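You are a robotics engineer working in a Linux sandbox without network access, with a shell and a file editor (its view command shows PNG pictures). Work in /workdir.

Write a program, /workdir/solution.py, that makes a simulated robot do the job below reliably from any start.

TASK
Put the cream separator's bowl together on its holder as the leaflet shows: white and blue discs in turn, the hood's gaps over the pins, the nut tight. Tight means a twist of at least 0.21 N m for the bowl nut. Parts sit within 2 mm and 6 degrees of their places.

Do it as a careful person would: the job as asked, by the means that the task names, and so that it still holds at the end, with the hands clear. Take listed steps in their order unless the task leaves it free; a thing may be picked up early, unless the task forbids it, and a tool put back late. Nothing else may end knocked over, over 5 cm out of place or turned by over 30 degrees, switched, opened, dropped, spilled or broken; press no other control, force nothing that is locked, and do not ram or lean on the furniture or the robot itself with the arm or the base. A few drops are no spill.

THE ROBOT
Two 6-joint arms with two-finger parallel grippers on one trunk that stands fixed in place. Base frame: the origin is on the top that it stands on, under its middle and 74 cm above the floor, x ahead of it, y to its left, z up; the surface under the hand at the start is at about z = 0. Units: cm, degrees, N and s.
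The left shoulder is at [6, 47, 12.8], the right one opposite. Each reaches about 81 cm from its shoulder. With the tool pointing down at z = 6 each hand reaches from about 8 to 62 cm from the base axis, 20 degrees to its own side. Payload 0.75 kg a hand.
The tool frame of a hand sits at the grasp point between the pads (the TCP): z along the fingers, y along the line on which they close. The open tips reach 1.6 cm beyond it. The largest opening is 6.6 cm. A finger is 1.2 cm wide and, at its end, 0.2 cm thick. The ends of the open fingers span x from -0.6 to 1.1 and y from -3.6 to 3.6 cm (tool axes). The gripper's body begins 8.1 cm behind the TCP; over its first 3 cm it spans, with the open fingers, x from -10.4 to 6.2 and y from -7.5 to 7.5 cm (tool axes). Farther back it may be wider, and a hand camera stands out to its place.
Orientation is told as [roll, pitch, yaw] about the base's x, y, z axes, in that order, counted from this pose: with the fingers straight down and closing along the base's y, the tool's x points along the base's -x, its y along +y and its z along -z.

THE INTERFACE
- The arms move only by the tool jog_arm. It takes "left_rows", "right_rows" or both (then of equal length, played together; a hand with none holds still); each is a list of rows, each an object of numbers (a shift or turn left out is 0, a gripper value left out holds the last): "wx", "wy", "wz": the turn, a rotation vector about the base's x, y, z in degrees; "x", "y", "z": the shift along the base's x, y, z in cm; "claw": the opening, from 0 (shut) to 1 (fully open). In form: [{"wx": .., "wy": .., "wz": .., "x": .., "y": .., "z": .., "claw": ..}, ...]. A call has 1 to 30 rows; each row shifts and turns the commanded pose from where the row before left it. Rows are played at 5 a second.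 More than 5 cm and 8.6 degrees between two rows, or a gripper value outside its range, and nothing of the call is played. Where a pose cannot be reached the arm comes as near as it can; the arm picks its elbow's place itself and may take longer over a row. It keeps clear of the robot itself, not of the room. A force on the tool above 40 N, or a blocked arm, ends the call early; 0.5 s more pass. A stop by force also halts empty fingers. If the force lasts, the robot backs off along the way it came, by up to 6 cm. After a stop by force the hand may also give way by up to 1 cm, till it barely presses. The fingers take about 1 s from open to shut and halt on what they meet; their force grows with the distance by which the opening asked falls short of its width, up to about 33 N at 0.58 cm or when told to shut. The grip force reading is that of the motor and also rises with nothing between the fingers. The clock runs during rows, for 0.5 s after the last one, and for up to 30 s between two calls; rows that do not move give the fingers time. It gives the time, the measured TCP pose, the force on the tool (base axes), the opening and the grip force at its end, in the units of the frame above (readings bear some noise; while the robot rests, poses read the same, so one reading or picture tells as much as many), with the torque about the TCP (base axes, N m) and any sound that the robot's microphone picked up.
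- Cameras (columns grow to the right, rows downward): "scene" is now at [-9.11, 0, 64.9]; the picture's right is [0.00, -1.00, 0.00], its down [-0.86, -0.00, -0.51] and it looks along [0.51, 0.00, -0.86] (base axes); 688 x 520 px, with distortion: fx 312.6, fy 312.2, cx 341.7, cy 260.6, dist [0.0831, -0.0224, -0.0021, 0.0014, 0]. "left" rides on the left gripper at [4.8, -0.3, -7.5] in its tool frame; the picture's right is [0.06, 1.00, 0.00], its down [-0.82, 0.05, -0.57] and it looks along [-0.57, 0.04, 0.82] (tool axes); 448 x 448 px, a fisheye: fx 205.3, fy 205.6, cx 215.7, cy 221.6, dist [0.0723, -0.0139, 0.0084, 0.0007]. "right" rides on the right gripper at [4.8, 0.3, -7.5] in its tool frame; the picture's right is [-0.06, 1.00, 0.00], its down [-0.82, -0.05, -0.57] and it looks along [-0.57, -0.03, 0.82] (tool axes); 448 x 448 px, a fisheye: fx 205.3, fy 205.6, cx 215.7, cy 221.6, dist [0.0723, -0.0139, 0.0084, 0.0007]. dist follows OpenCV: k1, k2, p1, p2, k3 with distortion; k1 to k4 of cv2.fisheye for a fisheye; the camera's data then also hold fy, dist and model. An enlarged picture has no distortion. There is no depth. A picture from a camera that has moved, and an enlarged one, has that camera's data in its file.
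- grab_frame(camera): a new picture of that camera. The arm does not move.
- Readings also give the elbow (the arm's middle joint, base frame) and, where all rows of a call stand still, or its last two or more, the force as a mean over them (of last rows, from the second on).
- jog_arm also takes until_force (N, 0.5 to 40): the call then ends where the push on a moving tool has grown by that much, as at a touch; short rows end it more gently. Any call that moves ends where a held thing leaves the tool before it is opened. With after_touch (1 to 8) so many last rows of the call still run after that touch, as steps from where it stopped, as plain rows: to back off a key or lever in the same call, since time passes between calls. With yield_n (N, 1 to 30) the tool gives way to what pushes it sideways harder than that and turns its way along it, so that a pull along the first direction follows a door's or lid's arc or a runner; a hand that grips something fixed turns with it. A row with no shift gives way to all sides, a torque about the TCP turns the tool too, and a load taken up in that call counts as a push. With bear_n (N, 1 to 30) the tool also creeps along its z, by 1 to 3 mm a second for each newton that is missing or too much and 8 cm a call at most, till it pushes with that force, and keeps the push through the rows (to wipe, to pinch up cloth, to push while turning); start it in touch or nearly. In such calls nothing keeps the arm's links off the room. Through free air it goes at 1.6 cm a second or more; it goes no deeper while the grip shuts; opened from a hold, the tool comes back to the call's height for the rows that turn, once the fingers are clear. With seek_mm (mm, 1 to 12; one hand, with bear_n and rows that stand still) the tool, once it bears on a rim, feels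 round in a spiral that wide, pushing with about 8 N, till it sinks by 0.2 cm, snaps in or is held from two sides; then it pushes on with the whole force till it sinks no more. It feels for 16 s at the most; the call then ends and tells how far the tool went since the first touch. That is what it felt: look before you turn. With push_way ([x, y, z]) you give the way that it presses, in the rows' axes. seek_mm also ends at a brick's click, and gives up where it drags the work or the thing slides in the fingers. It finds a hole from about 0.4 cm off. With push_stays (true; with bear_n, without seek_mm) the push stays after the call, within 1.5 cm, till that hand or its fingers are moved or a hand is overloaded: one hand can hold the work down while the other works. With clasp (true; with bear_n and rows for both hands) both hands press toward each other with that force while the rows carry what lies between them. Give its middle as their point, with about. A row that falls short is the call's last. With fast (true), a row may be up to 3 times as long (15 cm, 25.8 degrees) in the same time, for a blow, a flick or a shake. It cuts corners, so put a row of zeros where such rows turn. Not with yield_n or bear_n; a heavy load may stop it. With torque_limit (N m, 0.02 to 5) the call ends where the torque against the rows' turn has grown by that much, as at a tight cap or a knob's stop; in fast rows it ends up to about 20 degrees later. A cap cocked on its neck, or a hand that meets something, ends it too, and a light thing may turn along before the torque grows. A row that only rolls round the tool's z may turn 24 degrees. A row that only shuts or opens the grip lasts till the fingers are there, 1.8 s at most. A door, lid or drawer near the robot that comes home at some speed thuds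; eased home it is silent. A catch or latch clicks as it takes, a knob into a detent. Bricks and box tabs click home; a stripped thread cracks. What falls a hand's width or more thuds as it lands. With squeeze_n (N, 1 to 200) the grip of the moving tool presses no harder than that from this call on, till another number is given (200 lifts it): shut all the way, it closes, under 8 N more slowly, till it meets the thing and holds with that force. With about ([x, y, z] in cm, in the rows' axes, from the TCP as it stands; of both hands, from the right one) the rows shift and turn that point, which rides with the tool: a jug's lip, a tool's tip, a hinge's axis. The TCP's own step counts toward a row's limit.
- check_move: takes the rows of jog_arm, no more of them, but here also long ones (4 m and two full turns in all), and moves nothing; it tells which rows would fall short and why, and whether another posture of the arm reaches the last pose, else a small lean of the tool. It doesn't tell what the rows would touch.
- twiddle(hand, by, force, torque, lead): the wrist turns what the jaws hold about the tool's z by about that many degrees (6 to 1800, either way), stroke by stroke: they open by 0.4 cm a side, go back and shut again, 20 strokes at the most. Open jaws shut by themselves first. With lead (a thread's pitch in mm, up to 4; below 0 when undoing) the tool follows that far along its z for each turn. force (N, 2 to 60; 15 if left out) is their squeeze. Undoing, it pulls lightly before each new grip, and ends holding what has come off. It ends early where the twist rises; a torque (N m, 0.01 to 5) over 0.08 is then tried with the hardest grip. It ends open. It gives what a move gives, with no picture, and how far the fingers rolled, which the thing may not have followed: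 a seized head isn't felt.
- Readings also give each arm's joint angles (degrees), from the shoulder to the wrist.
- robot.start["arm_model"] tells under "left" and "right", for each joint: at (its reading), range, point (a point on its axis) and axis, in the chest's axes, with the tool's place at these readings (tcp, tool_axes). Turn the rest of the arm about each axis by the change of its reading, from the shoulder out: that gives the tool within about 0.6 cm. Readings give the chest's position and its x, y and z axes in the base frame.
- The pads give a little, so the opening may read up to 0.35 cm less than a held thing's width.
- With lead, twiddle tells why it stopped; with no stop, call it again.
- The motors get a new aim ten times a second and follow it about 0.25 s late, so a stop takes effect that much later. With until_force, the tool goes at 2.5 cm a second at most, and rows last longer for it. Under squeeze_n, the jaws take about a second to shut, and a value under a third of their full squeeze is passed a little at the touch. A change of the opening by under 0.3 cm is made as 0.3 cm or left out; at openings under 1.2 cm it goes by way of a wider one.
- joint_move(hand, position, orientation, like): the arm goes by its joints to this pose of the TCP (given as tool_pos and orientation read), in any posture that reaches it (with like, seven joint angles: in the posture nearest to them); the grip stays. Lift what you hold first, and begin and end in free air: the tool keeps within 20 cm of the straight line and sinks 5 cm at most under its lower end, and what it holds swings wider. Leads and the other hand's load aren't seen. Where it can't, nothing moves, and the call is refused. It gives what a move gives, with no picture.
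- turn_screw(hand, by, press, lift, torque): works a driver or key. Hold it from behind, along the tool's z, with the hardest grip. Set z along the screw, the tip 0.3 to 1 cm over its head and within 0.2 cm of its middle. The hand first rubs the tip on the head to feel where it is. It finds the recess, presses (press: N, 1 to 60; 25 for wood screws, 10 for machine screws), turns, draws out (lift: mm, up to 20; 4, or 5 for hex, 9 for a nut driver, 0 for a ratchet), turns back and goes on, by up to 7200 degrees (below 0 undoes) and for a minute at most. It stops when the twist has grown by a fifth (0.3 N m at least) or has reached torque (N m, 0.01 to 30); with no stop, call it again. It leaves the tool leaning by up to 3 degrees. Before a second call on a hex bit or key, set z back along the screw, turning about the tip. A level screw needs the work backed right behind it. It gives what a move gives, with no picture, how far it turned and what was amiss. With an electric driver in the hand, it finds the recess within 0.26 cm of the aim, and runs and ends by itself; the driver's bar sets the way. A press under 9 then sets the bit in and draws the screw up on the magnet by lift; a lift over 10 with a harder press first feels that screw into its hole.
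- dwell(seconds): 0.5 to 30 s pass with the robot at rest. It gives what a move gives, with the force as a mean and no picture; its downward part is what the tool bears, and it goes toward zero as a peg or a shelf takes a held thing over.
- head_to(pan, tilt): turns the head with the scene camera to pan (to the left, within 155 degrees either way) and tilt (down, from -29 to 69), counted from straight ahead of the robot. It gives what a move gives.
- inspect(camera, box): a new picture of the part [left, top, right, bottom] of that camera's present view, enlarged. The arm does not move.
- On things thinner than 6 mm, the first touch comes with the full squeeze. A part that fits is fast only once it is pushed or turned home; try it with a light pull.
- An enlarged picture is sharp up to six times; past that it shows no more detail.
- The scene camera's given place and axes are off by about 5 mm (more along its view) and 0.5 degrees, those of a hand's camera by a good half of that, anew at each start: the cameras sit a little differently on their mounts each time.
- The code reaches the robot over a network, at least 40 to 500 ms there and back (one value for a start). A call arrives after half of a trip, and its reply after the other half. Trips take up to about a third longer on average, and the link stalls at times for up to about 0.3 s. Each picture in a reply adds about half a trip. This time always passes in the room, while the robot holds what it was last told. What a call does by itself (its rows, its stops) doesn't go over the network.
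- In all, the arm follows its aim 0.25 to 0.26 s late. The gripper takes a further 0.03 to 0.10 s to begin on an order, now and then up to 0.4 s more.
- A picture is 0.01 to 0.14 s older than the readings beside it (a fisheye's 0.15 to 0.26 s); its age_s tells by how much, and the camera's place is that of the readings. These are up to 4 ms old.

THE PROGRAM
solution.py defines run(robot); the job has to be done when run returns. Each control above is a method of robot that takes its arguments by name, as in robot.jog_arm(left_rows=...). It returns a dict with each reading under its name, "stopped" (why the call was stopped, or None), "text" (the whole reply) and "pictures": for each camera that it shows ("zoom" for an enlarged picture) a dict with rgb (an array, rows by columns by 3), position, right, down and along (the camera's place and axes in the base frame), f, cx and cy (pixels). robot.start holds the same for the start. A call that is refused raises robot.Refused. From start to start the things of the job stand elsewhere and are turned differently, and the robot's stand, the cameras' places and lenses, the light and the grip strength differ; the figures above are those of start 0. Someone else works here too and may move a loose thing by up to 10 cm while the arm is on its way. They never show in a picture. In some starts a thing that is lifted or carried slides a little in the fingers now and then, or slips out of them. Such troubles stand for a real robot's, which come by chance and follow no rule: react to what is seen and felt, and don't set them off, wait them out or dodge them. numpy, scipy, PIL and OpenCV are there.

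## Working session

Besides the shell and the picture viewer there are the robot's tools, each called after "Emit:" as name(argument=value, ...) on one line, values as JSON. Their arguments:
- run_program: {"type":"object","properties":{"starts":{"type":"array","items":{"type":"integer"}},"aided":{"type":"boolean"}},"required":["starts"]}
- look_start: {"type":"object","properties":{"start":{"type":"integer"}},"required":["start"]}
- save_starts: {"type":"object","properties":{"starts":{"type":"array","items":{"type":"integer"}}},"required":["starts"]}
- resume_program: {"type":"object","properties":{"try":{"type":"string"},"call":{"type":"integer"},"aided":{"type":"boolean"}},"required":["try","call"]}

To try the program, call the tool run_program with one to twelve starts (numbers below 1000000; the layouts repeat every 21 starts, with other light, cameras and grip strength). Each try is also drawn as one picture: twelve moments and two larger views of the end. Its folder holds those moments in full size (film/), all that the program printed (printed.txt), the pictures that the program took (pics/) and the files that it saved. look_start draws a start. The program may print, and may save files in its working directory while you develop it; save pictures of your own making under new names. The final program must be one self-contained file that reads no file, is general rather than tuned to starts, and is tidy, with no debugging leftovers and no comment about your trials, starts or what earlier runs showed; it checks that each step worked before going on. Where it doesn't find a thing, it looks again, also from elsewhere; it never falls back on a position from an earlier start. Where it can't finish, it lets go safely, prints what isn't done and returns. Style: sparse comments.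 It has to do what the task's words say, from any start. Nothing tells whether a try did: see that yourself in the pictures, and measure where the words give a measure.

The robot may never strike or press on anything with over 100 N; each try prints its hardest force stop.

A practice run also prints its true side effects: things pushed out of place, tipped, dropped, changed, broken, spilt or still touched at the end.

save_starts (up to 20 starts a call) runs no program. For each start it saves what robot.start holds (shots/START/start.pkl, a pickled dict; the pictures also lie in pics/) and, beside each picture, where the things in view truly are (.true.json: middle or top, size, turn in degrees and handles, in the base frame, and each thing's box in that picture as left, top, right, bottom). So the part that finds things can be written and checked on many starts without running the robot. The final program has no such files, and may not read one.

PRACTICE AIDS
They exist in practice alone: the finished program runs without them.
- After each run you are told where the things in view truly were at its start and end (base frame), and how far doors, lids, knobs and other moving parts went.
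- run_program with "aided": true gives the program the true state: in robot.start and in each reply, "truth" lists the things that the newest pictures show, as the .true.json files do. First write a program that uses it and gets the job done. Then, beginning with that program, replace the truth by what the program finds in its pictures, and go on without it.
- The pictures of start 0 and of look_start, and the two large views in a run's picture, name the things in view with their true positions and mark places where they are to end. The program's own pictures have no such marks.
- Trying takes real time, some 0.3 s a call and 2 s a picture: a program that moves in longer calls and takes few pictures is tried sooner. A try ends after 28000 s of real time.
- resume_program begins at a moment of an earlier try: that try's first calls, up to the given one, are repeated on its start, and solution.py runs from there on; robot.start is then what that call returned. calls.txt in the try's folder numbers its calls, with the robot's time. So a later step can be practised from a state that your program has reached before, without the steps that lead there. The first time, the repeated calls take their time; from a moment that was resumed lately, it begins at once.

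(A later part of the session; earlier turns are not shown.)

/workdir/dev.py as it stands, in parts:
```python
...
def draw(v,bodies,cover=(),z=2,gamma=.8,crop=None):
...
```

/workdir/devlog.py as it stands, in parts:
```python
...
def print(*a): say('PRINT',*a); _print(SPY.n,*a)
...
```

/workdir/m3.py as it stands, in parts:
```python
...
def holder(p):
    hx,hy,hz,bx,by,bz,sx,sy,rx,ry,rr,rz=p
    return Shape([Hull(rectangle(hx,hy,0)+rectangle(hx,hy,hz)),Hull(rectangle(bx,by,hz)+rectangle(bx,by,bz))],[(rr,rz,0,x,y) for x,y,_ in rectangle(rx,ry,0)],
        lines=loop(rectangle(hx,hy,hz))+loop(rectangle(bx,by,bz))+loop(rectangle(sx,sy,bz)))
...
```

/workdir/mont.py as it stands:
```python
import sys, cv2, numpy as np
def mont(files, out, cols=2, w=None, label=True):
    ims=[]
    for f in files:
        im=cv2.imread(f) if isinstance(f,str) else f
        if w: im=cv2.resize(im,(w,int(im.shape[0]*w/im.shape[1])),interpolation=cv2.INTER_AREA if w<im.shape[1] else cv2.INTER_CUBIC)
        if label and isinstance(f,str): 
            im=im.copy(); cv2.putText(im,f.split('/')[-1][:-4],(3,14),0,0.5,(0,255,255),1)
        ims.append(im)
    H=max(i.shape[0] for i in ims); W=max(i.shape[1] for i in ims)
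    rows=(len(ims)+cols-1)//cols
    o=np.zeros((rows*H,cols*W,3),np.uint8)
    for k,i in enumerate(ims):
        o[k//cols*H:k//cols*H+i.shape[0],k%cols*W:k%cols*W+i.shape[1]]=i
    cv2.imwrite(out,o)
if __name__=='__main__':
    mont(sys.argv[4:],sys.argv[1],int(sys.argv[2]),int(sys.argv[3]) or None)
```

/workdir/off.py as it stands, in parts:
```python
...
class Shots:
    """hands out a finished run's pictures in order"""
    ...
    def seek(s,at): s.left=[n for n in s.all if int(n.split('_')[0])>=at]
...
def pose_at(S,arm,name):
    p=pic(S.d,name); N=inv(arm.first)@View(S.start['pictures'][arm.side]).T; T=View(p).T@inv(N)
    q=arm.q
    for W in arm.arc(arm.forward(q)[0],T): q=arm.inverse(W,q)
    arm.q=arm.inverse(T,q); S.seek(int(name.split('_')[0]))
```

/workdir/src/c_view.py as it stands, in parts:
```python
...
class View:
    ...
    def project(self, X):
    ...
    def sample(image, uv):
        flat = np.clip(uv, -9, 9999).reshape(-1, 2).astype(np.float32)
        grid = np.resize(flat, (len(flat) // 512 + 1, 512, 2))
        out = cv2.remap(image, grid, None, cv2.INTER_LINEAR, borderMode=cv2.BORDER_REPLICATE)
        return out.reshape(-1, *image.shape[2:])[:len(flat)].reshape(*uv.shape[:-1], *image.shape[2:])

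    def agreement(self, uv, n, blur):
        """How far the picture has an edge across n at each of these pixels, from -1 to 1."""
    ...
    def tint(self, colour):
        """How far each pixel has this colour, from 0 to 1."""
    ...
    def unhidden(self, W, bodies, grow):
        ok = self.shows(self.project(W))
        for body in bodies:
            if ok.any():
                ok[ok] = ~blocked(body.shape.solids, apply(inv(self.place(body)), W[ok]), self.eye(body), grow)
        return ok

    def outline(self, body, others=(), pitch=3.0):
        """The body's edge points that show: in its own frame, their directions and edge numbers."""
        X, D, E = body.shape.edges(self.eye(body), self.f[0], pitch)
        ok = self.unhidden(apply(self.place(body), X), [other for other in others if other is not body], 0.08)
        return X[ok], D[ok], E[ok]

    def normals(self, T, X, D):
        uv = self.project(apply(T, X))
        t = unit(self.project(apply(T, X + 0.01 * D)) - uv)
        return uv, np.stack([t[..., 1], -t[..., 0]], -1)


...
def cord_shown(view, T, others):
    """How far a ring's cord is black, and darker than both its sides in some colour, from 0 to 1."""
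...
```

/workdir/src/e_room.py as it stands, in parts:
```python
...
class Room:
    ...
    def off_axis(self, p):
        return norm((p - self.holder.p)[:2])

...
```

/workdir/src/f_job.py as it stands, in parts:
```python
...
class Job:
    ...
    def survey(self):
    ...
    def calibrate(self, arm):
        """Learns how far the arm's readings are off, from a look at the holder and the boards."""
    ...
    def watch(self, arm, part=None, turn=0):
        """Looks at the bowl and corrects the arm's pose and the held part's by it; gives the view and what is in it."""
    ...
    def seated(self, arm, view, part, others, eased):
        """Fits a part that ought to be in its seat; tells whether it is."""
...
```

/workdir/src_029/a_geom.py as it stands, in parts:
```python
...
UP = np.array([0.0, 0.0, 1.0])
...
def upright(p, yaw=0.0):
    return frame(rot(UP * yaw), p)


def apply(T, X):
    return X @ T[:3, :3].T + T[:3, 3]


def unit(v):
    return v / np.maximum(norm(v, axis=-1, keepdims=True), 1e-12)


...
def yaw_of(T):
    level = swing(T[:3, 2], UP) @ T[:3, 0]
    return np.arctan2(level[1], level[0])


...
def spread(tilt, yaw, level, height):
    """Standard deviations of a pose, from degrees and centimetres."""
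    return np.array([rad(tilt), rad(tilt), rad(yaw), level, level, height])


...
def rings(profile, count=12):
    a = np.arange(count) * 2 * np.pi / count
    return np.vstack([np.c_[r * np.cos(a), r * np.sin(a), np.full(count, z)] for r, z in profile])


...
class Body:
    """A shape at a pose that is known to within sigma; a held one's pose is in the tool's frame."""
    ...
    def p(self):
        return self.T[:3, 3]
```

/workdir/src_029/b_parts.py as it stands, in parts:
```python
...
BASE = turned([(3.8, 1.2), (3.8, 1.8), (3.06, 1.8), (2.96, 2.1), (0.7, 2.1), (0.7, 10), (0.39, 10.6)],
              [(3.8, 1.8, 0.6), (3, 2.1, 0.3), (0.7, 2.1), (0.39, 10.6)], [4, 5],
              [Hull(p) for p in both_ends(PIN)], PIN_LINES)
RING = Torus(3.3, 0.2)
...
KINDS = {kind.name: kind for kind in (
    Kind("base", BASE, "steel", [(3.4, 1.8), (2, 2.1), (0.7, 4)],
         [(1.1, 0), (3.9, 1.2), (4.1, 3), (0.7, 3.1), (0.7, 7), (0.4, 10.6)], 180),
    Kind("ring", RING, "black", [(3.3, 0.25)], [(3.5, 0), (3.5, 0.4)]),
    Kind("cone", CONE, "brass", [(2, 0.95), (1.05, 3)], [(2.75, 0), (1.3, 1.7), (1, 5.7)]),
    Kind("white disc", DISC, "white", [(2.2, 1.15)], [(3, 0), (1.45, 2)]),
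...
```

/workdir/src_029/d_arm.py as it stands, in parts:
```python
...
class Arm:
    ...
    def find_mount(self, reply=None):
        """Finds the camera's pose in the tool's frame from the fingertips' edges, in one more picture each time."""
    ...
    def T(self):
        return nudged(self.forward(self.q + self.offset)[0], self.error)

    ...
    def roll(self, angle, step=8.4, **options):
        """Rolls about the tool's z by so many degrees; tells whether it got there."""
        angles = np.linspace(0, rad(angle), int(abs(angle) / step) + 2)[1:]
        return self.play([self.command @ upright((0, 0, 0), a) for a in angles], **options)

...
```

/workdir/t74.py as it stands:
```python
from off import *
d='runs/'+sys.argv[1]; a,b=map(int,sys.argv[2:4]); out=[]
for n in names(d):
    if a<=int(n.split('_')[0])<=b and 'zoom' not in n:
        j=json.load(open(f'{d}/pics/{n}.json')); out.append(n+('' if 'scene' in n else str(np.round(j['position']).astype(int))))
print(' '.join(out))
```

Emit:
run_program(starts=[527,526,529,530,531,533,537,538,539,543,536,528], aided=false)

```text
start 527: the program ran to its end; ended at 1270 s after 676 calls; force stops 0; side effects: none; picture: runs/032_start527/film.png
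truly, at the start (base frame, cm): bowl base middle [14.4, 30.0, 5.5], turned 121.0 degrees; sealing ring middle [27.5, -51.9, 1.5], turned -88.0 degrees; distributor cone middle [13.3, 8.2, 2.9], turned -16.0 degrees; white disc middle [28.2, 8.8, 3.0], turned -86.0 degrees; blue disc middle [20.6, -36.9, 3.0], turned -87.0 degrees; white disc middle [37.4, 9.3, 3.0], turned -86.0 degrees; blue disc middle [27.6, 18.0, 3.0], turned -86.0 degrees; white disc middle [20.1, -27.7, 3.0], turned -87.0 degrees; blue disc middle [28.8, -18.1, 3.0], turned -87.0 degrees; white disc middle [19.6, -18.6, 3.0], turned -87.0 degrees; blue disc middle [27.1, 27.1, 3.0], turned -86.0 degrees; white disc middle [36.8, 18.5, 3.0], turned -86.0 degrees; red top disc middle [29.3, -27.3, 3.7], turned -87.0 degrees; bowl hood middle [41.2, -25.3, 3.6], turned -166.0 degrees; bowl nut middle [42.8, -42.6, 0.7], turned 74.0 degrees; drying board middle [32.2, 18.2, 2.3], turned -86.0 degrees
truly, at the end (base frame, cm): bowl base middle [26.5, -5.0, 6.7], turned 87.0 degrees; sealing ring middle [26.5, -5.1, 3.4], turned -18.0 degrees; distributor cone middle [26.5, -5.0, 6.4], turned -38.0 degrees; white disc middle [26.5, -5.0, 5.9], turned -92.0 degrees; blue disc middle [26.5, -5.0, 5.6], turned -50.0 degrees; white disc middle [26.5, -5.0, 6.6], turned -101.0 degrees; blue disc middle [26.5, -5.0, 6.3], turned -110.0 degrees; white disc middle [26.6, -5.0, 5.2], turned -88.0 degrees; blue disc middle [26.6, -5.0, 4.9], turned -88.0 degrees; white disc middle [26.5, -5.0, 4.6], turned -98.0 degrees; blue disc middle [26.6, -5.0, 7.0], turned -130.0 degrees; white disc middle [26.6, -5.0, 7.3], turned -118.0 degrees; red top disc middle [26.5, -5.0, 8.4], turned -65.0 degrees;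 bowl hood middle [26.5, -5.1, 7.2], turned -94.0 degrees; bowl nut middle [26.5, -5.0, 11.4], turned 59.0 degrees; ring rest middle [27.4, -52.0, 0.7], turned -88.0 degrees
Setback: the nut is not where it was seen

start 526: the program ran to its end; ended at 1116 s after 619 calls; force stops 0; side effects: none; picture: runs/032_start526/film.png
truly, at the start (base frame, cm): bowl base middle [30.9, 38.5, 5.3], turned -97.0 degrees; sealing ring middle [22.6, -56.6, 1.5], turned -117.0 degrees; distributor cone middle [34.4, -7.6, 2.9], turned 27.0 degrees; white disc middle [28.8, 4.7, 3.0], turned -91.0 degrees; blue disc middle [21.3, -40.5, 3.0], turned -82.0 degrees; white disc middle [38.0, 4.6, 3.0], turned -91.0 degrees; blue disc middle [28.9, 13.9, 3.0], turned -91.0 degrees; white disc middle [20.0, -31.4, 3.0], turned -82.0 degrees; blue disc middle [27.8, -21.0, 3.0], turned -82.0 degrees; white disc middle [18.7, -22.3, 3.0], turned -82.0 degrees; blue disc middle [29.0, 23.1, 3.0], turned -91.0 degrees; white disc middle [38.1, 13.8, 3.0], turned -91.0 degrees; red top disc middle [29.1, -30.1, 3.7], turned -82.0 degrees; bowl hood middle [37.5, -55.8, 3.6], turned 73.0 degrees; bowl nut middle [46.2, -43.9, 0.7], turned -29.0 degrees; drying board middle [33.5, 13.9, 2.3], turned -91.0 degrees
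truly, at the end (base frame, cm): bowl base middle [21.5, -10.0, 6.7], turned -93.0 degrees; sealing ring middle [21.6, -10.0, 3.4], turned -20.0 degrees; distributor cone middle [21.5, -10.0, 6.4], turned 44.0 degrees; white disc middle [21.5, -10.0, 5.9], turned -83.0 degrees; blue disc middle [21.4, -10.0, 5.6], turned -57.0 degrees; white disc middle [21.4, -10.0, 6.6], turned -85.0 degrees; blue disc middle [21.4, -10.0, 6.3], turned -108.0 degrees; white disc middle [21.5, -10.0, 5.2], turned -77.0 degrees; blue disc middle [21.4, -10.0, 4.9], turned -75.0 degrees; white disc middle [21.4, -10.0, 4.6], turned -87.0 degrees; blue disc middle [21.5, -10.0, 7.0], turned -135.0 degrees; white disc middle [21.5, -10.0, 7.3], turned -118.0 degrees; red top disc middle [21.5, -9.9, 8.4], turned -51.0 degrees; bowl hood middle [21.5, -10.0, 7.2], turned 86.0 degrees; bowl nut middle [21.5, -10.0, 11.4], turned 78.0 degrees; ring rest middle [22.6, -56.5, 0.7], turned -117.0 degrees

start 529: the program ran to its end; ended at 1039 s after 635 calls; force stops 0; side effects: none; picture: runs/032_start529/film.png
truly, at the start (base frame, cm): bowl base middle [43.4, 29.9, 5.3], turned -148.0 degrees; sealing ring middle [28.4, -49.9, 1.5], turned -72.0 degrees; distributor cone middle [45.8, 13.2, 2.9], turned -52.0 degrees; white disc middle [19.8, 6.0, 3.0], turned -82.0 degrees; blue disc middle [19.6, -37.0, 3.0], turned -84.0 degrees; white disc middle [28.9, 7.3, 3.0], turned -82.0 degrees; blue disc middle [18.5, 15.1, 3.0], turned -82.0 degrees; white disc middle [18.7, -27.9, 3.0], turned -84.0 degrees; blue disc middle [27.0, -17.8, 3.0], turned -84.0 degrees; white disc middle [17.8, -18.7, 3.0], turned -84.0 degrees; blue disc middle [17.2,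 24.2, 3.0], turned -82.0 degrees; white disc middle [27.6, 16.4, 3.0], turned -82.0 degrees; red top disc middle [27.8, -27.0, 3.7], turned -84.0 degrees; bowl hood middle [44.4, -16.7, 3.6], turned -111.0 degrees; bowl nut middle [41.9, -42.7, 0.7], turned -1.0 degrees; drying board middle [23.1, 15.7, 2.3], turned -82.0 degrees
truly, at the end (base frame, cm): bowl base middle [26.5, -5.0, 6.7], turned 87.0 degrees; sealing ring middle [26.4, -5.1, 3.4], turned -15.0 degrees; distributor cone middle [26.4, -5.0, 6.4], turned -84.0 degrees; white disc middle [26.4, -5.0, 5.2], turned -103.0 degrees; blue disc middle [26.4, -5.0, 4.9], turned -105.0 degrees; blue disc middle [26.4, -5.0, 6.3], turned -71.0 degrees; white disc middle [26.5, -5.0, 6.6], turned -107.0 degrees; blue disc middle [26.4, -5.0, 5.6], turned -103.0 degrees; white disc middle [26.4, -5.0, 5.9], turned -103.0 degrees; red top disc middle [26.4, -4.9, 8.4], turned -65.0 degrees; bowl hood middle [26.5, -5.0, 7.2], turned -91.0 degrees; bowl nut middle [26.5, -5.0, 11.4], turned 14.0 degrees; ring rest middle [28.3, -50.0, 0.7], turned -72.0 degrees; bowl rest middle [26.5, 38.0, 1.0], turned -90.0 degrees; drying board middle [23.3, -27.4, 2.3], turned -84.0 degrees

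start 530: the program ran to its end; ended at 961 s after 606 calls; force stops 0; side effects: none; picture: runs/032_start530/film.png
truly, at the start (base frame, cm): bowl base middle [43.0, 45.5, 5.3], turned -8.0 degrees; sealing ring middle [28.4, -52.0, 1.5], turned -88.0 degrees; distributor cone middle [2.7, 29.1, 2.9], turned 1.0 degrees; white disc middle [22.2, 7.9, 3.0], turned -101.0 degrees; blue disc middle [24.0, -36.6, 3.0], turned -76.0 degrees; white disc middle [31.2, 6.1, 3.0], turned -101.0 degrees; blue disc middle [24.0, 16.9, 3.0], turned -101.0 degrees; white disc middle [21.7, -27.7, 3.0], turned -76.0 degrees; blue disc middle [28.4, -16.5, 3.0], turned -76.0 degrees; white disc middle [19.5, -18.8, 3.0], turned -76.0 degrees; blue disc middle [25.8, 25.9, 3.0], turned -101.0 degrees; white disc middle [33.0, 15.1, 3.0], turned -101.0 degrees; red top disc middle [30.6, -25.4, 3.7], turned -76.0 degrees; bowl hood middle [45.6, -54.2, 3.6], turned 134.0 degrees; bowl nut middle [49.0, -21.5, 0.7], turned -67.0 degrees; drying board middle [28.5, 16.0, 2.3], turned -101.0 degrees
truly, at the end (base frame, cm): bowl base middle [26.5, -5.0, 6.7], turned -93.0 degrees; sealing ring middle [26.5, -5.1, 3.4], turned -17.0 degrees; distributor cone middle [26.4, -5.1, 6.4], turned 31.0 degrees; white disc middle [26.5, -5.1, 4.6], turned -102.0 degrees; blue disc middle [26.5, -5.1, 7.0], turned -53.0 degrees; white disc middle [26.4, -5.1, 5.2], turned -103.0 degrees; blue disc middle [26.5, -5.1, 4.9], turned -102.0 degrees; white disc middle [26.4, -5.1, 7.3], turned -54.0 degrees; blue disc middle [26.4, -5.1, 6.3], turned -73.0 degrees; white disc middle [26.5, -5.1, 6.6], turned -90.0 degrees; blue disc middle [26.4, -5.1, 5.6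], turned -111.0 degrees; white disc middle [26.4, -5.0, 5.9], turned -121.0 degrees; red top disc middle [26.4, -5.1, 8.4], turned -54.0 degrees; bowl hood middle [26.4, -5.0, 7.2], turned -93.0 degrees; bowl nut middle [26.5, -5.0, 11.4], turned -46.0 degrees; ring rest middle [28.5, -52.0, 0.7], turned -88.0 degrees

start 531: the program ran to its end; ended at 955 s after 630 calls; force stops 0; side effects: none; picture: runs/032_start531/film.png
truly, at the start (base frame, cm): bowl base middle [37.6, 36.8, 5.3], turned 47.0 degrees; sealing ring middle [23.8, -54.1, 1.5], turned -96.0 degrees; distributor cone middle [36.8, 14.5, 2.9], turned -114.0 degrees; white disc middle [17.3, 2.7, 3.0], turned -84.0 degrees; blue disc middle [21.0, -41.9, 3.0], turned -90.0 degrees; white disc middle [26.5, 3.6, 3.0], turned -84.0 degrees; blue disc middle [16.3, 11.8, 3.0], turned -84.0 degrees; white disc middle [21.0, -32.7, 3.0], turned -90.0 degrees; blue disc middle [30.2, -23.5, 3.0], turned -90.0 degrees; white disc middle [21.0, -23.5, 3.0], turned -90.0 degrees; blue disc middle [15.4, 21.0, 3.0], turned -84.0 degrees; white disc middle [25.5, 12.8, 3.0], turned -84.0 degrees; red top disc middle [30.2, -32.7, 3.7], turned -90.0 degrees; bowl hood middle [43.6, -32.0, 3.6], turned 161.0 degrees; bowl nut middle [3.2, -19.0, 0.7], turned 35.0 degrees; leaflet middle [55.3, 2.4, 13.3], turned -90.0 degrees
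truly, at the end (base frame, cm): bowl base middle [21.5, -10.0, 6.7], turned -93.0 degrees; sealing ring middle [21.5, -10.0, 3.4], turned -10.0 degrees; distributor cone middle [21.5, -10.0, 6.4], turned -122.0 degrees; white disc middle [21.5, -10.0, 4.6], turned -89.0 degrees; blue disc middle [21.5, -10.0, 5.6], turned -53.0 degrees; white disc middle [21.4, -10.0, 6.6], turned -89.0 degrees; blue disc middle [21.5, -10.0, 6.3], turned -100.0 degrees; white disc middle [21.4, -10.0, 5.9], turned -66.0 degrees; blue disc middle [21.5, -10.0, 4.9], turned -66.0 degrees; white disc middle [21.5, -9.9, 5.2], turned -94.0 degrees; blue disc middle [21.5, -9.9, 7.0], turned -71.0 degrees; white disc middle [21.4, -10.0, 7.3], turned -111.0 degrees; red top disc middle [21.5, -9.9, 8.4], turned -54.0 degrees; bowl hood middle [21.5, -9.9, 7.2], turned -91.0 degrees; bowl nut middle [21.5, -10.0, 11.4], turned -44.0 degrees; ring rest middle [24.0, -54.3, 0.7], turned -96.0 degrees

start 533: the program ran to its end; ended at 1086 s after 622 calls; force stops 0; side effects: none; picture: runs/032_start533/film.png
truly, at the start (base frame, cm): bowl base middle [41.4, 39.2, 5.3], turned 14.0 degrees; sealing ring middle [22.1, -50.5, 1.5], turned -85.0 degrees; distributor cone middle [12.0, 23.8, 2.9], turned -148.0 degrees; white disc middle [31.7, 8.0, 3.0], turned -91.0 degrees; blue disc middle [26.0, -36.9, 3.0], turned -90.0 degrees; white disc middle [40.9, 7.8, 3.0], turned -91.0 degrees; blue disc middle [31.8, 17.2, 3.0], turned -91.0 degrees; white disc middle [26.0, -27.7, 3.0], turned -90.0 degrees; blue disc middle [35.2, -18.5, 3.0], turned -90.0 degrees; white disc middle [26.0, -18.5, 3.0], turned -90.0 degrees; blue disc middle [32.0, 26.4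, 3.0], turned -91.0 degrees; white disc middle [41.0, 17.0, 3.0], turned -91.0 degrees; red top disc middle [35.2, -27.7, 3.7], turned -90.0 degrees; bowl hood middle [36.1, -5.5, 3.6], turned 84.0 degrees; bowl nut middle [40.4, -48.6, 0.7], turned -30.0 degrees; drying board middle [36.4, 17.1, 2.3], turned -91.0 degrees
truly, at the end (base frame, cm): bowl base middle [26.5, -5.0, 6.7], turned -93.0 degrees; sealing ring middle [26.4, -5.0, 3.4], turned -18.0 degrees; distributor cone middle [26.5, -5.0, 6.4], turned -150.0 degrees; white disc middle [26.4, -5.0, 4.6], turned -108.0 degrees; blue disc middle [26.5, -5.0, 7.0], turned -61.0 degrees; white disc middle [26.4, -5.0, 5.2], turned -111.0 degrees; blue disc middle [26.4, -5.0, 4.9], turned -116.0 degrees; white disc middle [26.5, -5.0, 7.3], turned -88.0 degrees; blue disc middle [26.4, -5.0, 6.3], turned -65.0 degrees; white disc middle [26.5, -5.0, 6.6], turned -85.0 degrees; blue disc middle [26.4, -5.0, 5.6], turned -113.0 degrees; white disc middle [26.4, -5.0, 5.9], turned -128.0 degrees; red top disc middle [26.5, -5.0, 8.4], turned -59.0 degrees; bowl hood middle [26.5, -5.0, 7.2], turned 87.0 degrees; bowl nut middle [26.5, -5.0, 11.4], turned -46.0 degrees; ring rest middle [22.2, -50.5, 0.7], turned -85.0 degrees

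start 537: the program ran to its end; ended at 1262 s after 757 calls; force stops 0; side effects: none; picture: runs/032_start537/film.png
truly, at the start (base frame, cm): bowl base middle [42.1, 42.7, 5.3], turned -143.0 degrees; sealing ring middle [26.7, -52.8, 1.5], turned -101.0 degrees; distributor cone middle [37.0, -4.3, 2.9], turned 23.0 degrees; white disc middle [22.6, 8.3, 3.0], turned -93.0 degrees; blue disc middle [22.4, -35.3, 3.0], turned -91.0 degrees; white disc middle [31.8, 7.8, 3.0], turned -93.0 degrees; blue disc middle [23.1, 17.5, 3.0], turned -93.0 degrees; white disc middle [22.5, -26.1, 3.0], turned -91.0 degrees; blue disc middle [31.8, -17.0, 3.0], turned -91.0 degrees; white disc middle [22.6, -16.9, 3.0], turned -91.0 degrees; blue disc middle [23.7, 26.7, 3.0], turned -93.0 degrees; white disc middle [32.3, 17.0, 3.0], turned -93.0 degrees; red top disc middle [31.7, -26.2, 3.7], turned -91.0 degrees; bowl hood middle [41.6, -57.2, 3.6], turned 73.0 degrees; bowl nut middle [41.8, -13.0, 0.7], turned 57.0 degrees; drying board middle [27.7, 17.2, 2.3], turned -93.0 degrees
truly, at the end (base frame, cm): bowl base middle [26.5, -5.0, 6.7], turned 87.0 degrees; sealing ring middle [26.5, -4.9, 3.4], turned -22.0 degrees; distributor cone middle [26.5, -5.0, 6.4], turned 8.0 degrees; white disc middle [26.5, -5.1, 5.9], turned -85.0 degrees; blue disc middle [26.5, -5.0, 5.6], turned -63.0 degrees; white disc middle [26.5, -5.0, 6.6], turned -105.0 degrees; blue disc middle [26.5, -5.0, 6.3], turned -104.0 degrees; white disc middle [26.5, -5.1, 5.2], turned -85.0 degrees; blue disc middle [26.4, -5.0, 4.9], turned -83.0 degrees; white disc middle [26.5, -5.0, 4.6], turned -93.0 degrees; blue disc middle [26.5, -5.0, 7.0], turned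 -105.0 degrees; white disc middle [26.5, -5.1, 7.3], turned -113.0 degrees; red top disc middle [26.5, -5.0, 8.4], turned -72.0 degrees; bowl hood middle [26.6, -5.0, 7.2], turned 86.0 degrees; bowl nut middle [26.5, -5.0, 11.4], turned 58.0 degrees; ring rest middle [26.5, -52.7, 0.7], turned -102.0 degrees

start 538: the program ran to its end; ended at 994 s after 633 calls; force stops 0; side effects: none; picture: runs/032_start538/film.png
truly, at the start (base frame, cm): bowl base middle [40.7, 36.8, 5.3], turned -124.0 degrees; sealing ring middle [27.0, -57.3, 1.5], turned -115.0 degrees; distributor cone middle [37.4, 15.1, 2.9], turned -137.0 degrees; white disc middle [15.8, 3.0, 3.0], turned -87.0 degrees; blue disc middle [21.6, -41.5, 3.0], turned -84.0 degrees; white disc middle [25.0, 3.4, 3.0], turned -87.0 degrees; blue disc middle [15.3, 12.1, 3.0], turned -87.0 degrees; white disc middle [20.7, -32.4, 3.0], turned -84.0 degrees; blue disc middle [28.9, -22.3, 3.0], turned -84.0 degrees; white disc middle [19.7, -23.2, 3.0], turned -84.0 degrees; blue disc middle [14.9, 21.3, 3.0], turned -87.0 degrees; white disc middle [24.5, 12.6, 3.0], turned -87.0 degrees; red top disc middle [29.8, -31.4, 3.7], turned -84.0 degrees; bowl hood middle [40.0, -58.6, 3.6], turned -24.0 degrees; bowl nut middle [45.2, -30.7, 0.7], turned -1.0 degrees; drying board middle [25.2, -31.9, 2.3], turned -84.0 degrees
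truly, at the end (base frame, cm): bowl base middle [21.5, -10.0, 6.7], turned 87.0 degrees; sealing ring middle [21.5, -10.0, 3.4], turned -19.0 degrees; distributor cone middle [21.5, -10.0, 6.4], turned -146.0 degrees; white disc middle [21.5, -10.0, 4.6], turned -91.0 degrees; blue disc middle [21.5, -10.1, 5.6], turned -158.0 degrees; white disc middle [21.5, -10.1, 6.6], turned -79.0 degrees; blue disc middle [21.5, -10.1, 6.3], turned -91.0 degrees; white disc middle [21.5, -10.1, 5.9], turned -67.0 degrees; blue disc middle [21.5, -10.1, 4.9], turned -68.0 degrees; white disc middle [21.5, -10.1, 5.2], turned -88.0 degrees; blue disc middle [21.5, -10.1, 7.0], turned -94.0 degrees; white disc middle [21.5, -10.0, 7.3], turned -114.0 degrees; red top disc middle [21.5, -10.0, 8.4], turned -47.0 degrees; bowl hood middle [21.6, -10.1, 7.2], turned 87.0 degrees; bowl nut middle [21.5, -10.0, 11.4], turned 21.0 degrees; ring rest middle [27.0, -57.4, 0.7], turned -115.0 degrees

start 539: the program ran to its end; ended at 1249 s after 675 calls; force stops 0; side effects: none; picture: runs/032_start539/film.png
truly, at the start (base frame, cm): bowl base middle [38.6, 44.5, 5.3], turned 162.0 degrees; sealing ring middle [21.6, -48.1, 1.5], turned -96.0 degrees; distributor cone middle [43.1, 25.6, 2.9], turned -11.0 degrees; white disc middle [25.3, 7.5, 3.0], turned -80.0 degrees; blue disc middle [23.8, -35.1, 3.0], turned -97.0 degrees; white disc middle [34.3, 9.0, 3.0], turned -80.0 degrees; blue disc middle [23.7, 16.6, 3.0], turned -80.0 degrees; white disc middle [24.9, -25.9, 3.0], turned -97.0 degrees; blue disc middle [35.1, -17.9, 3.0], turned -97.0 degrees; white disc middle [26.0, -16.8, 3.0], turned -97.0 degrees; blue disc middle [22.2,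 25.6, 3.0], turned -80.0 degrees; white disc middle [32.8, 18.1, 3.0], turned -80.0 degrees; red top disc middle [34.0, -27.0, 3.7], turned -97.0 degrees; bowl hood middle [47.1, -37.1, 3.6], turned -142.0 degrees; bowl nut middle [37.2, -46.8, 0.7], turned 94.0 degrees; drying board middle [28.3, 17.3, 2.3], turned -80.0 degrees
truly, at the end (base frame, cm): bowl base middle [26.5, -5.0, 6.7], turned 87.0 degrees; sealing ring middle [26.6, -5.0, 3.4], turned -22.0 degrees; distributor cone middle [26.5, -5.1, 6.4], turned -55.0 degrees; white disc middle [26.5, -5.1, 4.6], turned -103.0 degrees; blue disc middle [26.6, -5.1, 7.0], turned -63.0 degrees; white disc middle [26.5, -5.1, 5.2], turned -103.0 degrees; blue disc middle [26.5, -5.1, 4.9], turned -103.0 degrees; white disc middle [26.6, -5.1, 7.3], turned -75.0 degrees; blue disc middle [26.5, -5.1, 6.3], turned -76.0 degrees; white disc middle [26.6, -5.1, 6.6], turned -96.0 degrees; blue disc middle [26.6, -5.0, 5.6], turned -82.0 degrees; white disc middle [26.6, -5.1, 5.9], turned -103.0 degrees; red top disc middle [26.6, -5.1, 8.4], turned -75.0 degrees; bowl hood middle [26.6, -5.0, 7.2], turned -92.0 degrees; bowl nut middle [26.5, -5.0, 11.4], turned -179.0 degrees; ring rest middle [21.6, -48.1, 0.7], turned -96.0 degrees

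start 543: the program ran to its end; ended at 2796 s after 1168 calls; force stops 0; side effects: none; picture: runs/032_start543/film.png
truly, at the start (base frame, cm): bowl base middle [46.1, 39.6, 5.3], turned -175.0 degrees; sealing ring middle [29.0, -52.3, 1.5], turned -94.0 degrees; distributor cone middle [8.9, 23.1, 2.9], turned 37.0 degrees; white disc middle [32.4, 8.2, 3.0], turned -83.0 degrees; blue disc middle [23.3, -36.6, 3.0], turned -93.0 degrees; white disc middle [41.6, 9.2, 3.0], turned -83.0 degrees; blue disc middle [31.4, 17.3, 3.0], turned -83.0 degrees; white disc middle [23.7, -27.4, 3.0], turned -93.0 degrees; blue disc middle [33.3, -18.6, 3.0], turned -93.0 degrees; white disc middle [24.1, -18.2, 3.0], turned -93.0 degrees; blue disc middle [30.3, 26.4, 3.0], turned -83.0 degrees; white disc middle [40.5, 18.3, 3.0], turned -83.0 degrees; red top disc middle [32.9, -27.8, 3.7], turned -93.0 degrees; bowl hood middle [51.3, -25.0, 3.6], turned -137.0 degrees; bowl nut middle [35.1, -61.8, 0.7], turned -40.0 degrees; drying board middle [36.0, 17.8, 2.3], turned -83.0 degrees
truly, at the end (base frame, cm): bowl base middle [26.5, -5.1, 6.7], turned 90.0 degrees; sealing ring middle [26.5, -5.1, 3.4], turned -19.0 degrees; distributor cone middle [8.9, 23.1, 2.9], turned 37.0 degrees; white disc middle [32.4, 8.2, 3.0], turned -83.0 degrees; blue disc middle [23.3, -36.6, 3.0], turned -93.0 degrees; white disc middle [41.6, 9.2, 3.0], turned -83.0 degrees; blue disc middle [31.4, 17.3, 3.0], turned -83.0 degrees; white disc middle [23.7, -27.4, 3.0], turned -93.0 degrees; blue disc middle [33.3, -18.6, 3.0], turned -93.0 degrees; white disc middle [24.1, -18.2, 3.0], turned -93.0 degrees; blue disc middle [30.3, 26.4, 3.0], turned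 -83.0 degrees; white disc middle [40.5, 18.3, 3.0], turned -83.0 degrees; red top disc middle [32.9, -27.8, 3.7], turned -93.0 degrees; bowl hood middle [51.3, -25.0, 3.6], turned -137.0 degrees; bowl nut middle [35.1, -61.8, 0.7], turned -40.0 degrees; ring rest middle [29.0, -52.4, 0.7], turned -94.0 degrees
Setback: the ring is not in its seat
Setback: the ring is not where it was seen
Setback: the ring lies out of reach
Setback: the ring lies out of reach
Setback: the ring is not where it was seen
Setback: the ring is not where it was seen
Setback: the ring is not where it was seen
Setback: the ring is not where it was seen
Setback: the ring lies out of reach
Setback: the ring lies out of reach
Setback: the ring lies out of reach
Setback: the ring lies out of reach
Setback: the ring is not where it was seen
Setback: the ring is not where it was seen
Setback: the ring lies out of reach
Setback: the ring lies out of reach
Setback: the ring is not where it was seen
Setback: the ring lies out of reach
Not done: ring, cone, white disc, blue disc, white disc, blue disc, white disc, blue disc, white disc, blue disc, white disc, top disc, hood, nut (the ring lies out of reach)

start 536: the program ran to its end; ended at 1041 s after 635 calls; force stops 0; side effects: none; picture: runs/032_start536/film.png
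truly, at the start (base frame, cm): bowl base middle [12.3, 35.0, 5.2], turned -112.0 degrees; sealing ring middle [18.9, -56.5, 1.5], turned -105.0 degrees; distributor cone middle [35.0, 32.0, 2.9], turned -25.0 degrees; white disc middle [24.7, 1.7, 3.0], turned -99.0 degrees; blue disc middle [25.6, -41.7, 3.0], turned -77.0 degrees; white disc middle [33.8, 0.3, 3.0], turned -99.0 degrees; blue disc middle [26.1, 10.8, 3.0], turned -99.0 degrees; white disc middle [23.5, -32.7, 3.0], turned -77.0 degrees; blue disc middle [30.3, -21.7, 3.0], turned -77.0 degrees; white disc middle [21.4, -23.8, 3.0], turned -77.0 degrees; blue disc middle [27.5, 19.9, 3.0], turned -99.0 degrees; white disc middle [35.2, 9.4, 3.0], turned -99.0 degrees; red top disc middle [32.4, -30.6, 3.7], turned -77.0 degrees; bowl hood middle [31.6, -60.0, 3.6], turned -77.0 degrees; bowl nut middle [40.5, -54.4, 0.7], turned 175.0 degrees; drying board middle [30.7, 10.1, 2.3], turned -99.0 degrees
truly, at the end (base frame, cm): bowl base middle [21.5, -10.0, 6.7], turned 87.0 degrees; sealing ring middle [21.4, -10.1, 3.4], turned 1.0 degrees; distributor cone middle [21.5, -10.1, 6.4], turned -102.0 degrees; white disc middle [21.4, -10.1, 4.6], turned -84.0 degrees; blue disc middle [21.5, -10.1, 5.6], turned -61.0 degrees; white disc middle [21.5, -10.1, 6.6], turned -82.0 degrees; blue disc middle [21.5, -10.1, 6.3], turned -97.0 degrees; white disc middle [21.5, -10.0, 5.9], turned -52.0 degrees; blue disc middle [21.5, -10.1, 4.9], turned -1.0 degrees; white disc middle [21.5, -10.1, 5.2], turned -82.0 degrees; blue disc middle [21.5, -10.1, 7.0], turned -136.0 degrees; white disc middle [21.5, -10.1, 7.3], turned -148.0 degrees; red top disc middle [21.5, -10.0, 8.4], turned -42.0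 degrees; bowl hood middle [21.5, -10.1, 7.2], turned 87.0 degrees; bowl nut middle [21.5, -10.0, 11.4], turned -103.0 degrees; ring rest middle [18.7, -56.7, 0.7], turned -105.0 degrees

start 528: the program ran to its end; ended at 1059 s after 650 calls; force stops 0; side effects: none; picture: runs/032_start528/film.png
truly, at the start (base frame, cm): bowl base middle [24.0, 53.7, 5.3], turned -178.0 degrees; sealing ring middle [19.8, -39.4, 1.5], turned -118.0 degrees; distributor cone middle [41.1, 41.2, 3.4], turned 152.0 degrees; white disc middle [25.9, 17.7, 3.0], turned -100.0 degrees; blue disc middle [23.8, -24.8, 3.0], turned -93.0 degrees; white disc middle [34.9, 16.2, 3.0], turned -100.0 degrees; blue disc middle [27.4, 26.8, 3.0], turned -100.0 degrees; white disc middle [24.3, -15.6, 3.0], turned -93.0 degrees; blue disc middle [33.9, -6.8, 3.0], turned -93.0 degrees; white disc middle [24.7, -6.4, 3.0], turned -93.0 degrees; blue disc middle [29.0, 35.9, 3.0], turned -100.0 degrees; white disc middle [36.5, 25.2, 3.0], turned -100.0 degrees; red top disc middle [33.4, -16.0, 3.7], turned -93.0 degrees; bowl hood middle [37.8, -27.9, 4.3], turned -79.0 degrees; drying board middle [28.9, -15.8, 2.3], turned -93.0 degrees; bowl rest middle [26.7, 47.5, 1.0], turned -88.0 degrees
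truly, at the end (base frame, cm): bowl base middle [26.5, 5.0, 6.7], turned 88.0 degrees; bowl hood middle [26.6, 5.0, 7.2], turned -93.0 degrees; bowl nut middle [26.5, 5.0, 11.4], turned -42.0 degrees; bowl rest middle [26.7, 47.5, 1.0], turned -88.0 degrees; ring rest middle [20.1, -39.4, 0.7], turned -119.0 degrees; drying board middle [32.0, 26.0, 2.3], turned -100.0 degrees
```

```bash
cd /workdir && cp solution.py final_032.py && cp -r src src_032 && python3 t74.py 032_start543 1 330 | sed 's/  */ /g; s/\[ /[/g' | fold -w 220; ls runs/032_start543/pics | grep zoom.png | head -40 | tr '\n' ' '
```

```text
003_right[24 -53 32] 006_left[24 53 32] 008_scene 019_right[23 -11 19] 020_right[23 -11 19] 027_left[23 2 19] 028_left[23 2 19] 034_left[40 38 20] 042_left[39 38 13] 047_left[39 38 16] 052_left[25 1 16] 058_left[25 1 16]
 060_left[25 1 16] 063_left[25 1 14] 067_left[25 1 21] 076_right[25 -52 15] 080_right[24 -51 10] 085_right[24 -51 15] 089_right[25 -9 23] 091_right[24 -9 22] 094_right[24 -9 14] 095_right[24 -9 14] 098_right[24 -9 14] 10
0_right[24 -9 13] 105_right[24 -9 22] 112_right[23 -6 22] 119_scene 127_scene 135_scene 144_left[27 56 27] 149_right[27 -57 27] 154_left[28 38 27] 159_right[27 -39 27] 164_left[15 25 27] 169_right[16 -26 27] 173_left[45 
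32 27] 178_right[44 -33 27] 184_left[23 9 27] 192_scene 200_scene 208_scene 217_left[27 57 27] 221_right[27 -57 27] 226_left[28 38 27] 230_right[27 -39 27] 235_left[15 25 27] 239_right[16 -27 27] 244_left[45 32 27] 249_r
ight[44 -33 27] 254_left[23 9 27] 262_scene 270_scene 278_scene 287_left[27 56 27] 291_right[26 -57 27] 296_left[28 39 27] 300_right[27 -39 27] 304_left[15 26 27] 309_right[16 -26 27] 313_left[45 32 27] 318_right[44 -33 
27] 323_left[23 9 27] 328_left[31 17 15]
009_zoom.png 010_zoom.png 011_zoom.png 012_zoom.png 013_zoom.png 014_zoom.png 015_zoom.png 035_zoom.png 048_zoom.png 053_zoom.png 068_zoom.png 1027_zoom.png 1028_zoom.png 1029_zoom.png 1030_zoom.png 1031_zoom.png 1032_zoom.png 1035_zoom.png 1036_zoom.png 1037_zoom.png 1038_zoom.png 1039_zoom.png 1040_zoom.png 1043_zoom.png 1044_zoom.png 1045_zoom.png 1046_zoom.png 1047_zoom.png 1048_zoom.png 106_zoom.png 1093_zoom.png 1094_zoom.png 1095_zoom.png 1096_zoom.png 1097_zoom.png 1098_zoom.png 1101_zoom.png 1102_zoom.png 1103_zoom.png 1104_zoom.png 
```

Emit:
save_starts(starts=[543,527,537])

```text
shots/543: start.pkl, pics/000_scene.true.json, pics/000_right.true.json, pics/000_left.true.json
shots/527: start.pkl, pics/000_scene.true.json, pics/000_right.true.json, pics/000_left.true.json
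shots/537: start.pkl, pics/000_scene.true.json, pics/000_right.true.json, pics/000_left.true.json
```

```bash
cd /workdir && python3 - <<'E'
import cv2,numpy as np
d='runs/032_start543/pics/'
ims=[cv2.resize(cv2.imread(d+f'{n}.png'),(520,520)) for n in('098_right','100_right','105_right','106_zoom','112_right','113_zoom')]
cv2.imwrite('pics/a.png',np.vstack([np.hstack(ims[:3]),np.hstack(ims[3:])]))
E
sed -n 85,125p runs/032_start543/calls.txt | tr '\n' ';'
```

```text
85 152.4 s jog_arm;86 152.6 s grab_frame;87 152.9 s inspect;88 154.9 s jog_arm;89 156.0 s jog_arm;90 156.4 s check_move;91 159.6 s jog_arm;92 159.8 s grab_frame;93 161.9 s jog_arm;94 163.0 s jog_arm;95 169.8 s jog_arm;96 171.9 s jog_arm;97 173.0 s head_to;98 173.2 s grab_frame;99 173.4 s inspect;100 173.6 s inspect;101 173.8 s inspect;102 174.0 s inspect;103 174.2 s inspect;104 174.5 s inspect;105 181.5 s head_to;106 181.7 s grab_frame;107 181.9 s inspect;108 182.1 s inspect;109 182.3 s inspect;110 182.5 s inspect;111 182.8 s inspect;112 183.0 s inspect;113 190.2 s head_to;114 190.4 s grab_frame;115 190.6 s inspect;116 190.8 s inspect;117 191.0 s inspect;118 191.2 s inspect;119 191.5 s inspect;120 191.7 s inspect;121 197.4 s check_move;122 199.3 s jog_arm;123 199.5 s grab_frame;124 202.1 s check_move;125 204.0 s jog_arm;[ WARN:0@0.041] global loadsave.cpp:275 findDecoder imread_('runs/032_start543/pics/113_zoom.png'): can't open/read file: check file path/integrity
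Traceback (most recent call last):
  File "<stdin>", line 3, in <module>
cv2.error: OpenCV(4.12.0) /io/opencv/modules/imgproc/src/resize.cpp:4208: error: (-215:Assertion failed) !ssize.empty() in function 'resize'
```

View /workdir/pics/a.png

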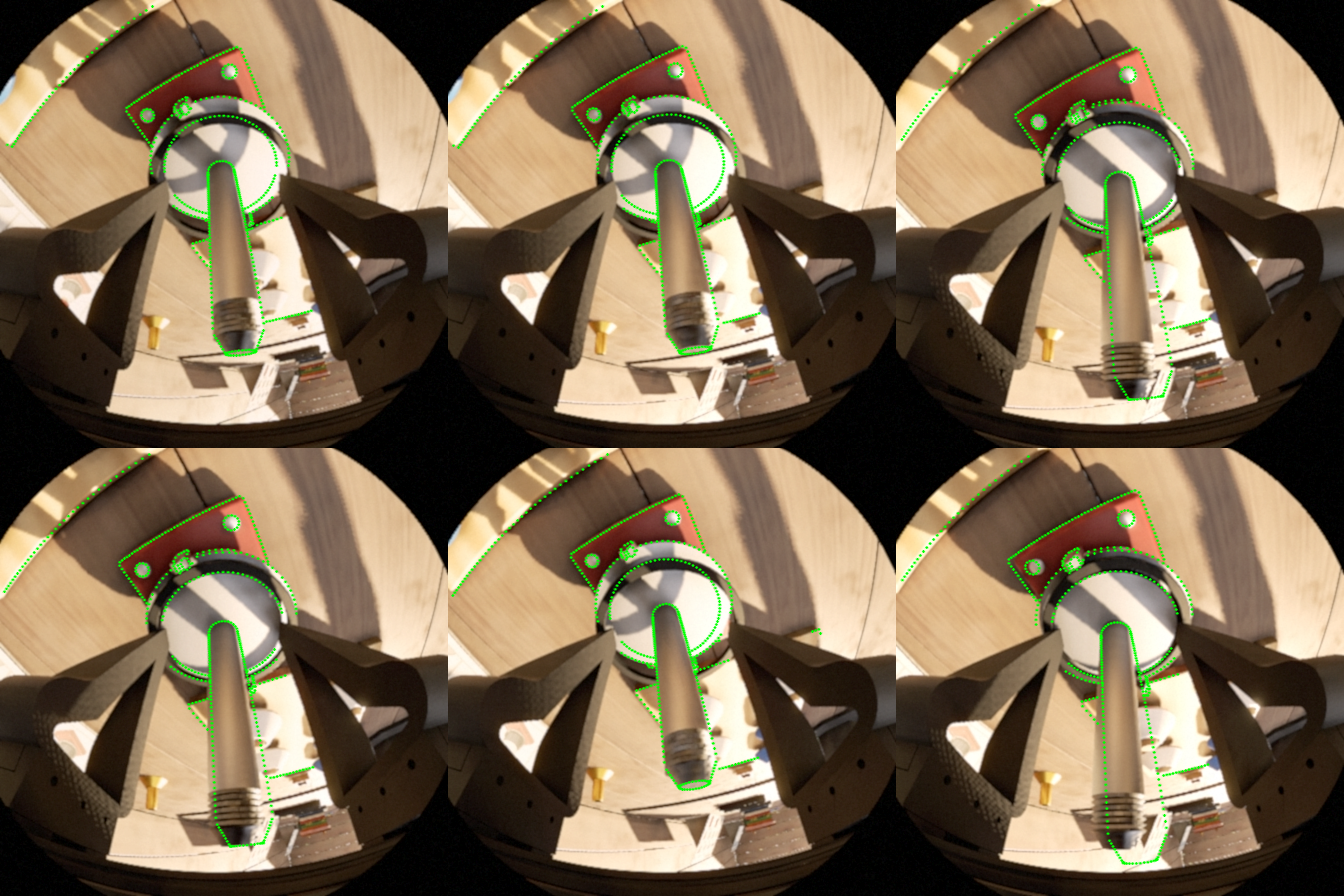

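```bash
cd /workdir && python3 - <<'E'
import cv2,numpy as np
d='runs/032_start543/pics/'
ims=[cv2.resize(cv2.imread(d+f'{n}.png'),(520,520)) for n in('094_right','098_right','100_right','105_right','106_zoom','112_right')]
cv2.imwrite('pics/a.png',np.vstack([np.hstack(ims[:3]),np.hstack(ims[3:])]))
E
```

```text
(no output)
```

View /workdir/pics/a.png

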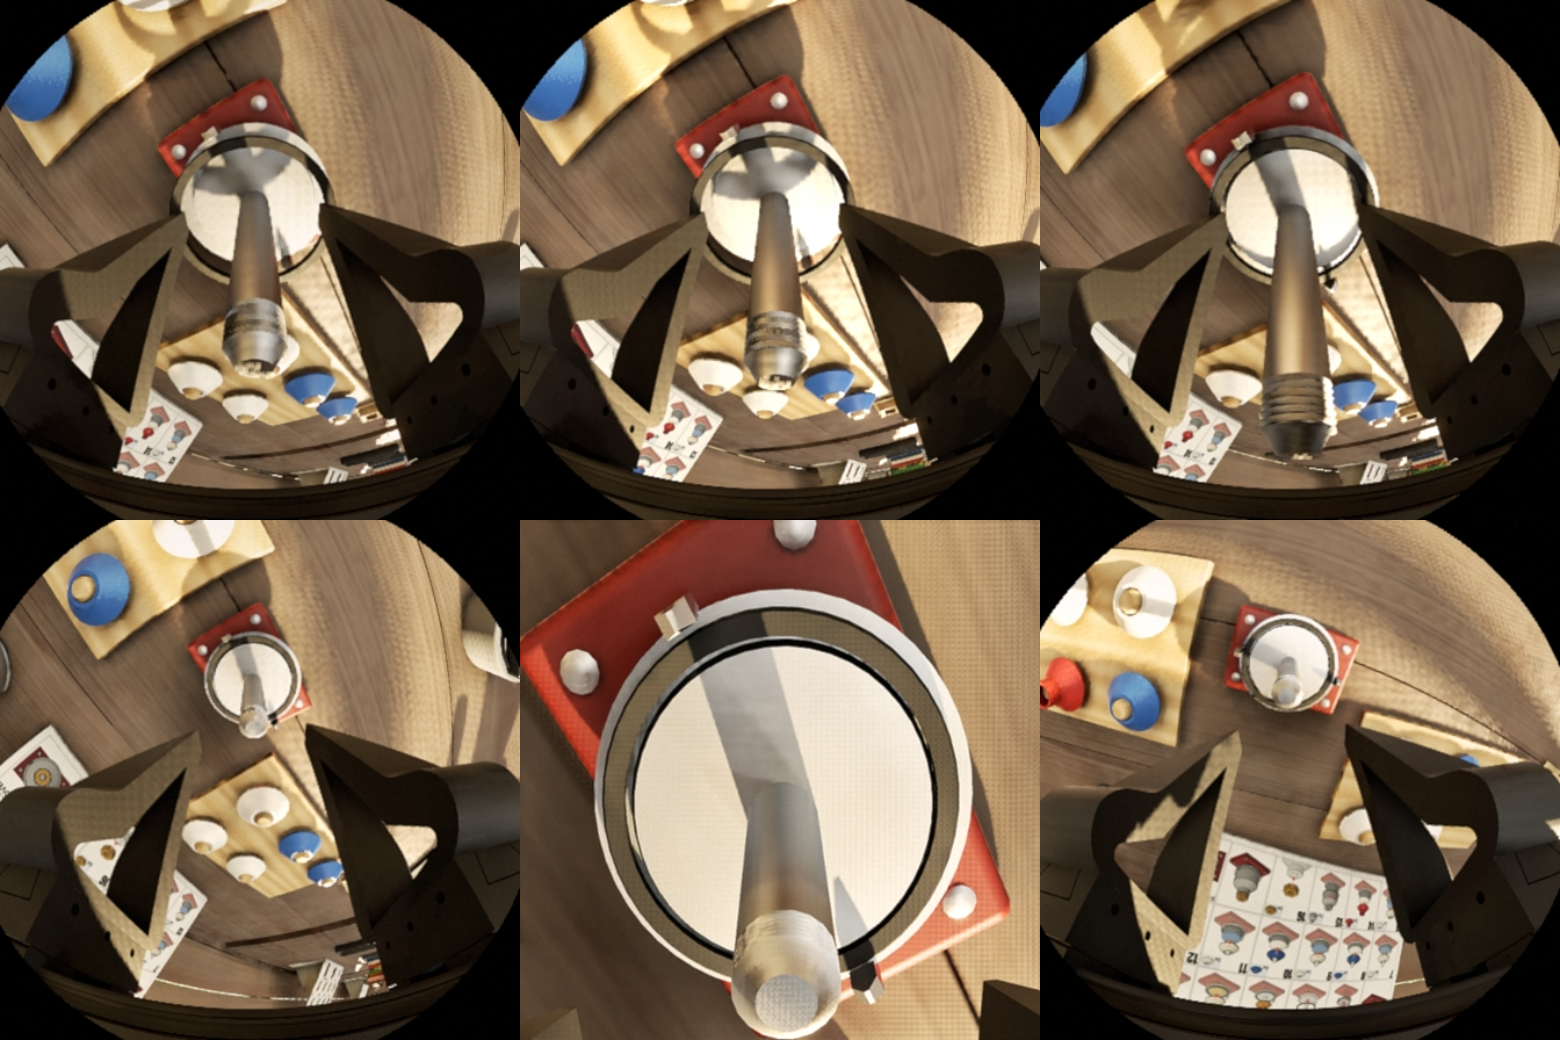

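```bash
cd /workdir && export OMP_NUM_THREADS=1 && cat > t88.py <<'E'
from off import *
import dev
S=Shots('032_start543'); j=Job(S); r=j.room; arm=j.arms[1]
pose_at(S,arm,'003_right'); arm.find_mount(); S.seek(8); r.survey(0)
j.travel=lambda *a,**k:0
pose_at(S,arm,'019_right'); j.calibrate(arm)
a=j.arms[0]; pose_at(S,a,'006_left'); a.find_mount(); pose_at(S,a,'027_left'); j.calibrate(a)
r.stack=[Body(BASE,upright(r.holder.p+UP*1.4,yaw_of(r.holder.T)),spread(.2,.5,.03,.02),KINDS['base'])]
arm.opening=4.4; pose_at(S,arm,'105_right')
part=Body(RING,upright(np.r_[r.holder.p[:2],3.2]),spread(1.5,3,.15,.15),KINDS['ring'])
view,others=j.watch(arm,part); others.remove(part)
_l=likeness; ims=[]
def lk(v,b,o):
    X,D,_=v.outline(b,o); T=b.T
    core=apply(T,rings([(3.3,.2)],48)); side=.45*unit(np.cross(np.roll(core,1,0)-np.roll(core,-1,0),core-v.T[:3,3]))
    L,M,R=(v.sample(v.tone,v.project(core+k*side)) for k in(-1,0,1)); seen=v.unhidden(core,o,.3)
    print('edges',v.agreement(*v.normals(T,X,D),0).mean(),'cord',cord_shown(v,T,o),'p',b.p-r.holder.p,seen.sum())
    print(np.c_[L.mean(1),M.mean(1),R.mean(1),v.sample(v.tint('black'),v.project(core))][seen].T.round(1))
    ims.append(cv2.resize(draw(v,[b,*o[:2]],o[2:],z=2),(800,800))); return _l(v,b,o)
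dev.likeness=lk
print(j.seated(arm,view,part,others,0),part.support,r.off_axis(part.p))
cv2.imwrite('pics/a.png',np.hstack(ims))
E
python3 t88.py
```

```text
edges 0.8091421192985849 cord 0.0 p [ 0.08 -0.08  3.2 ] 22
[[14.8 14.9 15.  15.1 15.3 15.4 15.3 15.3 14.  13.7 13.7 14.9 14.7 14.6 14.6 14.6 14.6 14.7 14.7 14.8 14.8 14.8]
 [ 9.6  9.6  9.7  9.9 10.3  9.9 10.  10.   6.9  7.   6.4 10.3 10.1 10.1 10.2  9.9 10.   9.8  9.3  9.3  9.3  9.4]
 [ 7.7  7.8  7.9  8.1  8.  15.  14.8 14.6 14.4 13.4 11.6  7.5  6.9  6.8  6.8  7.8  9.7  6.5  7.6  7.8  7.7  7.9]
 [ 0.1  0.1  0.1  0.   0.   0.   0.   0.   1.   1.   1.   0.   0.   0.   0.   0.   0.   0.1  0.3  0.3  0.3  0.3]]
False 0.0 0.0825819744356625
```

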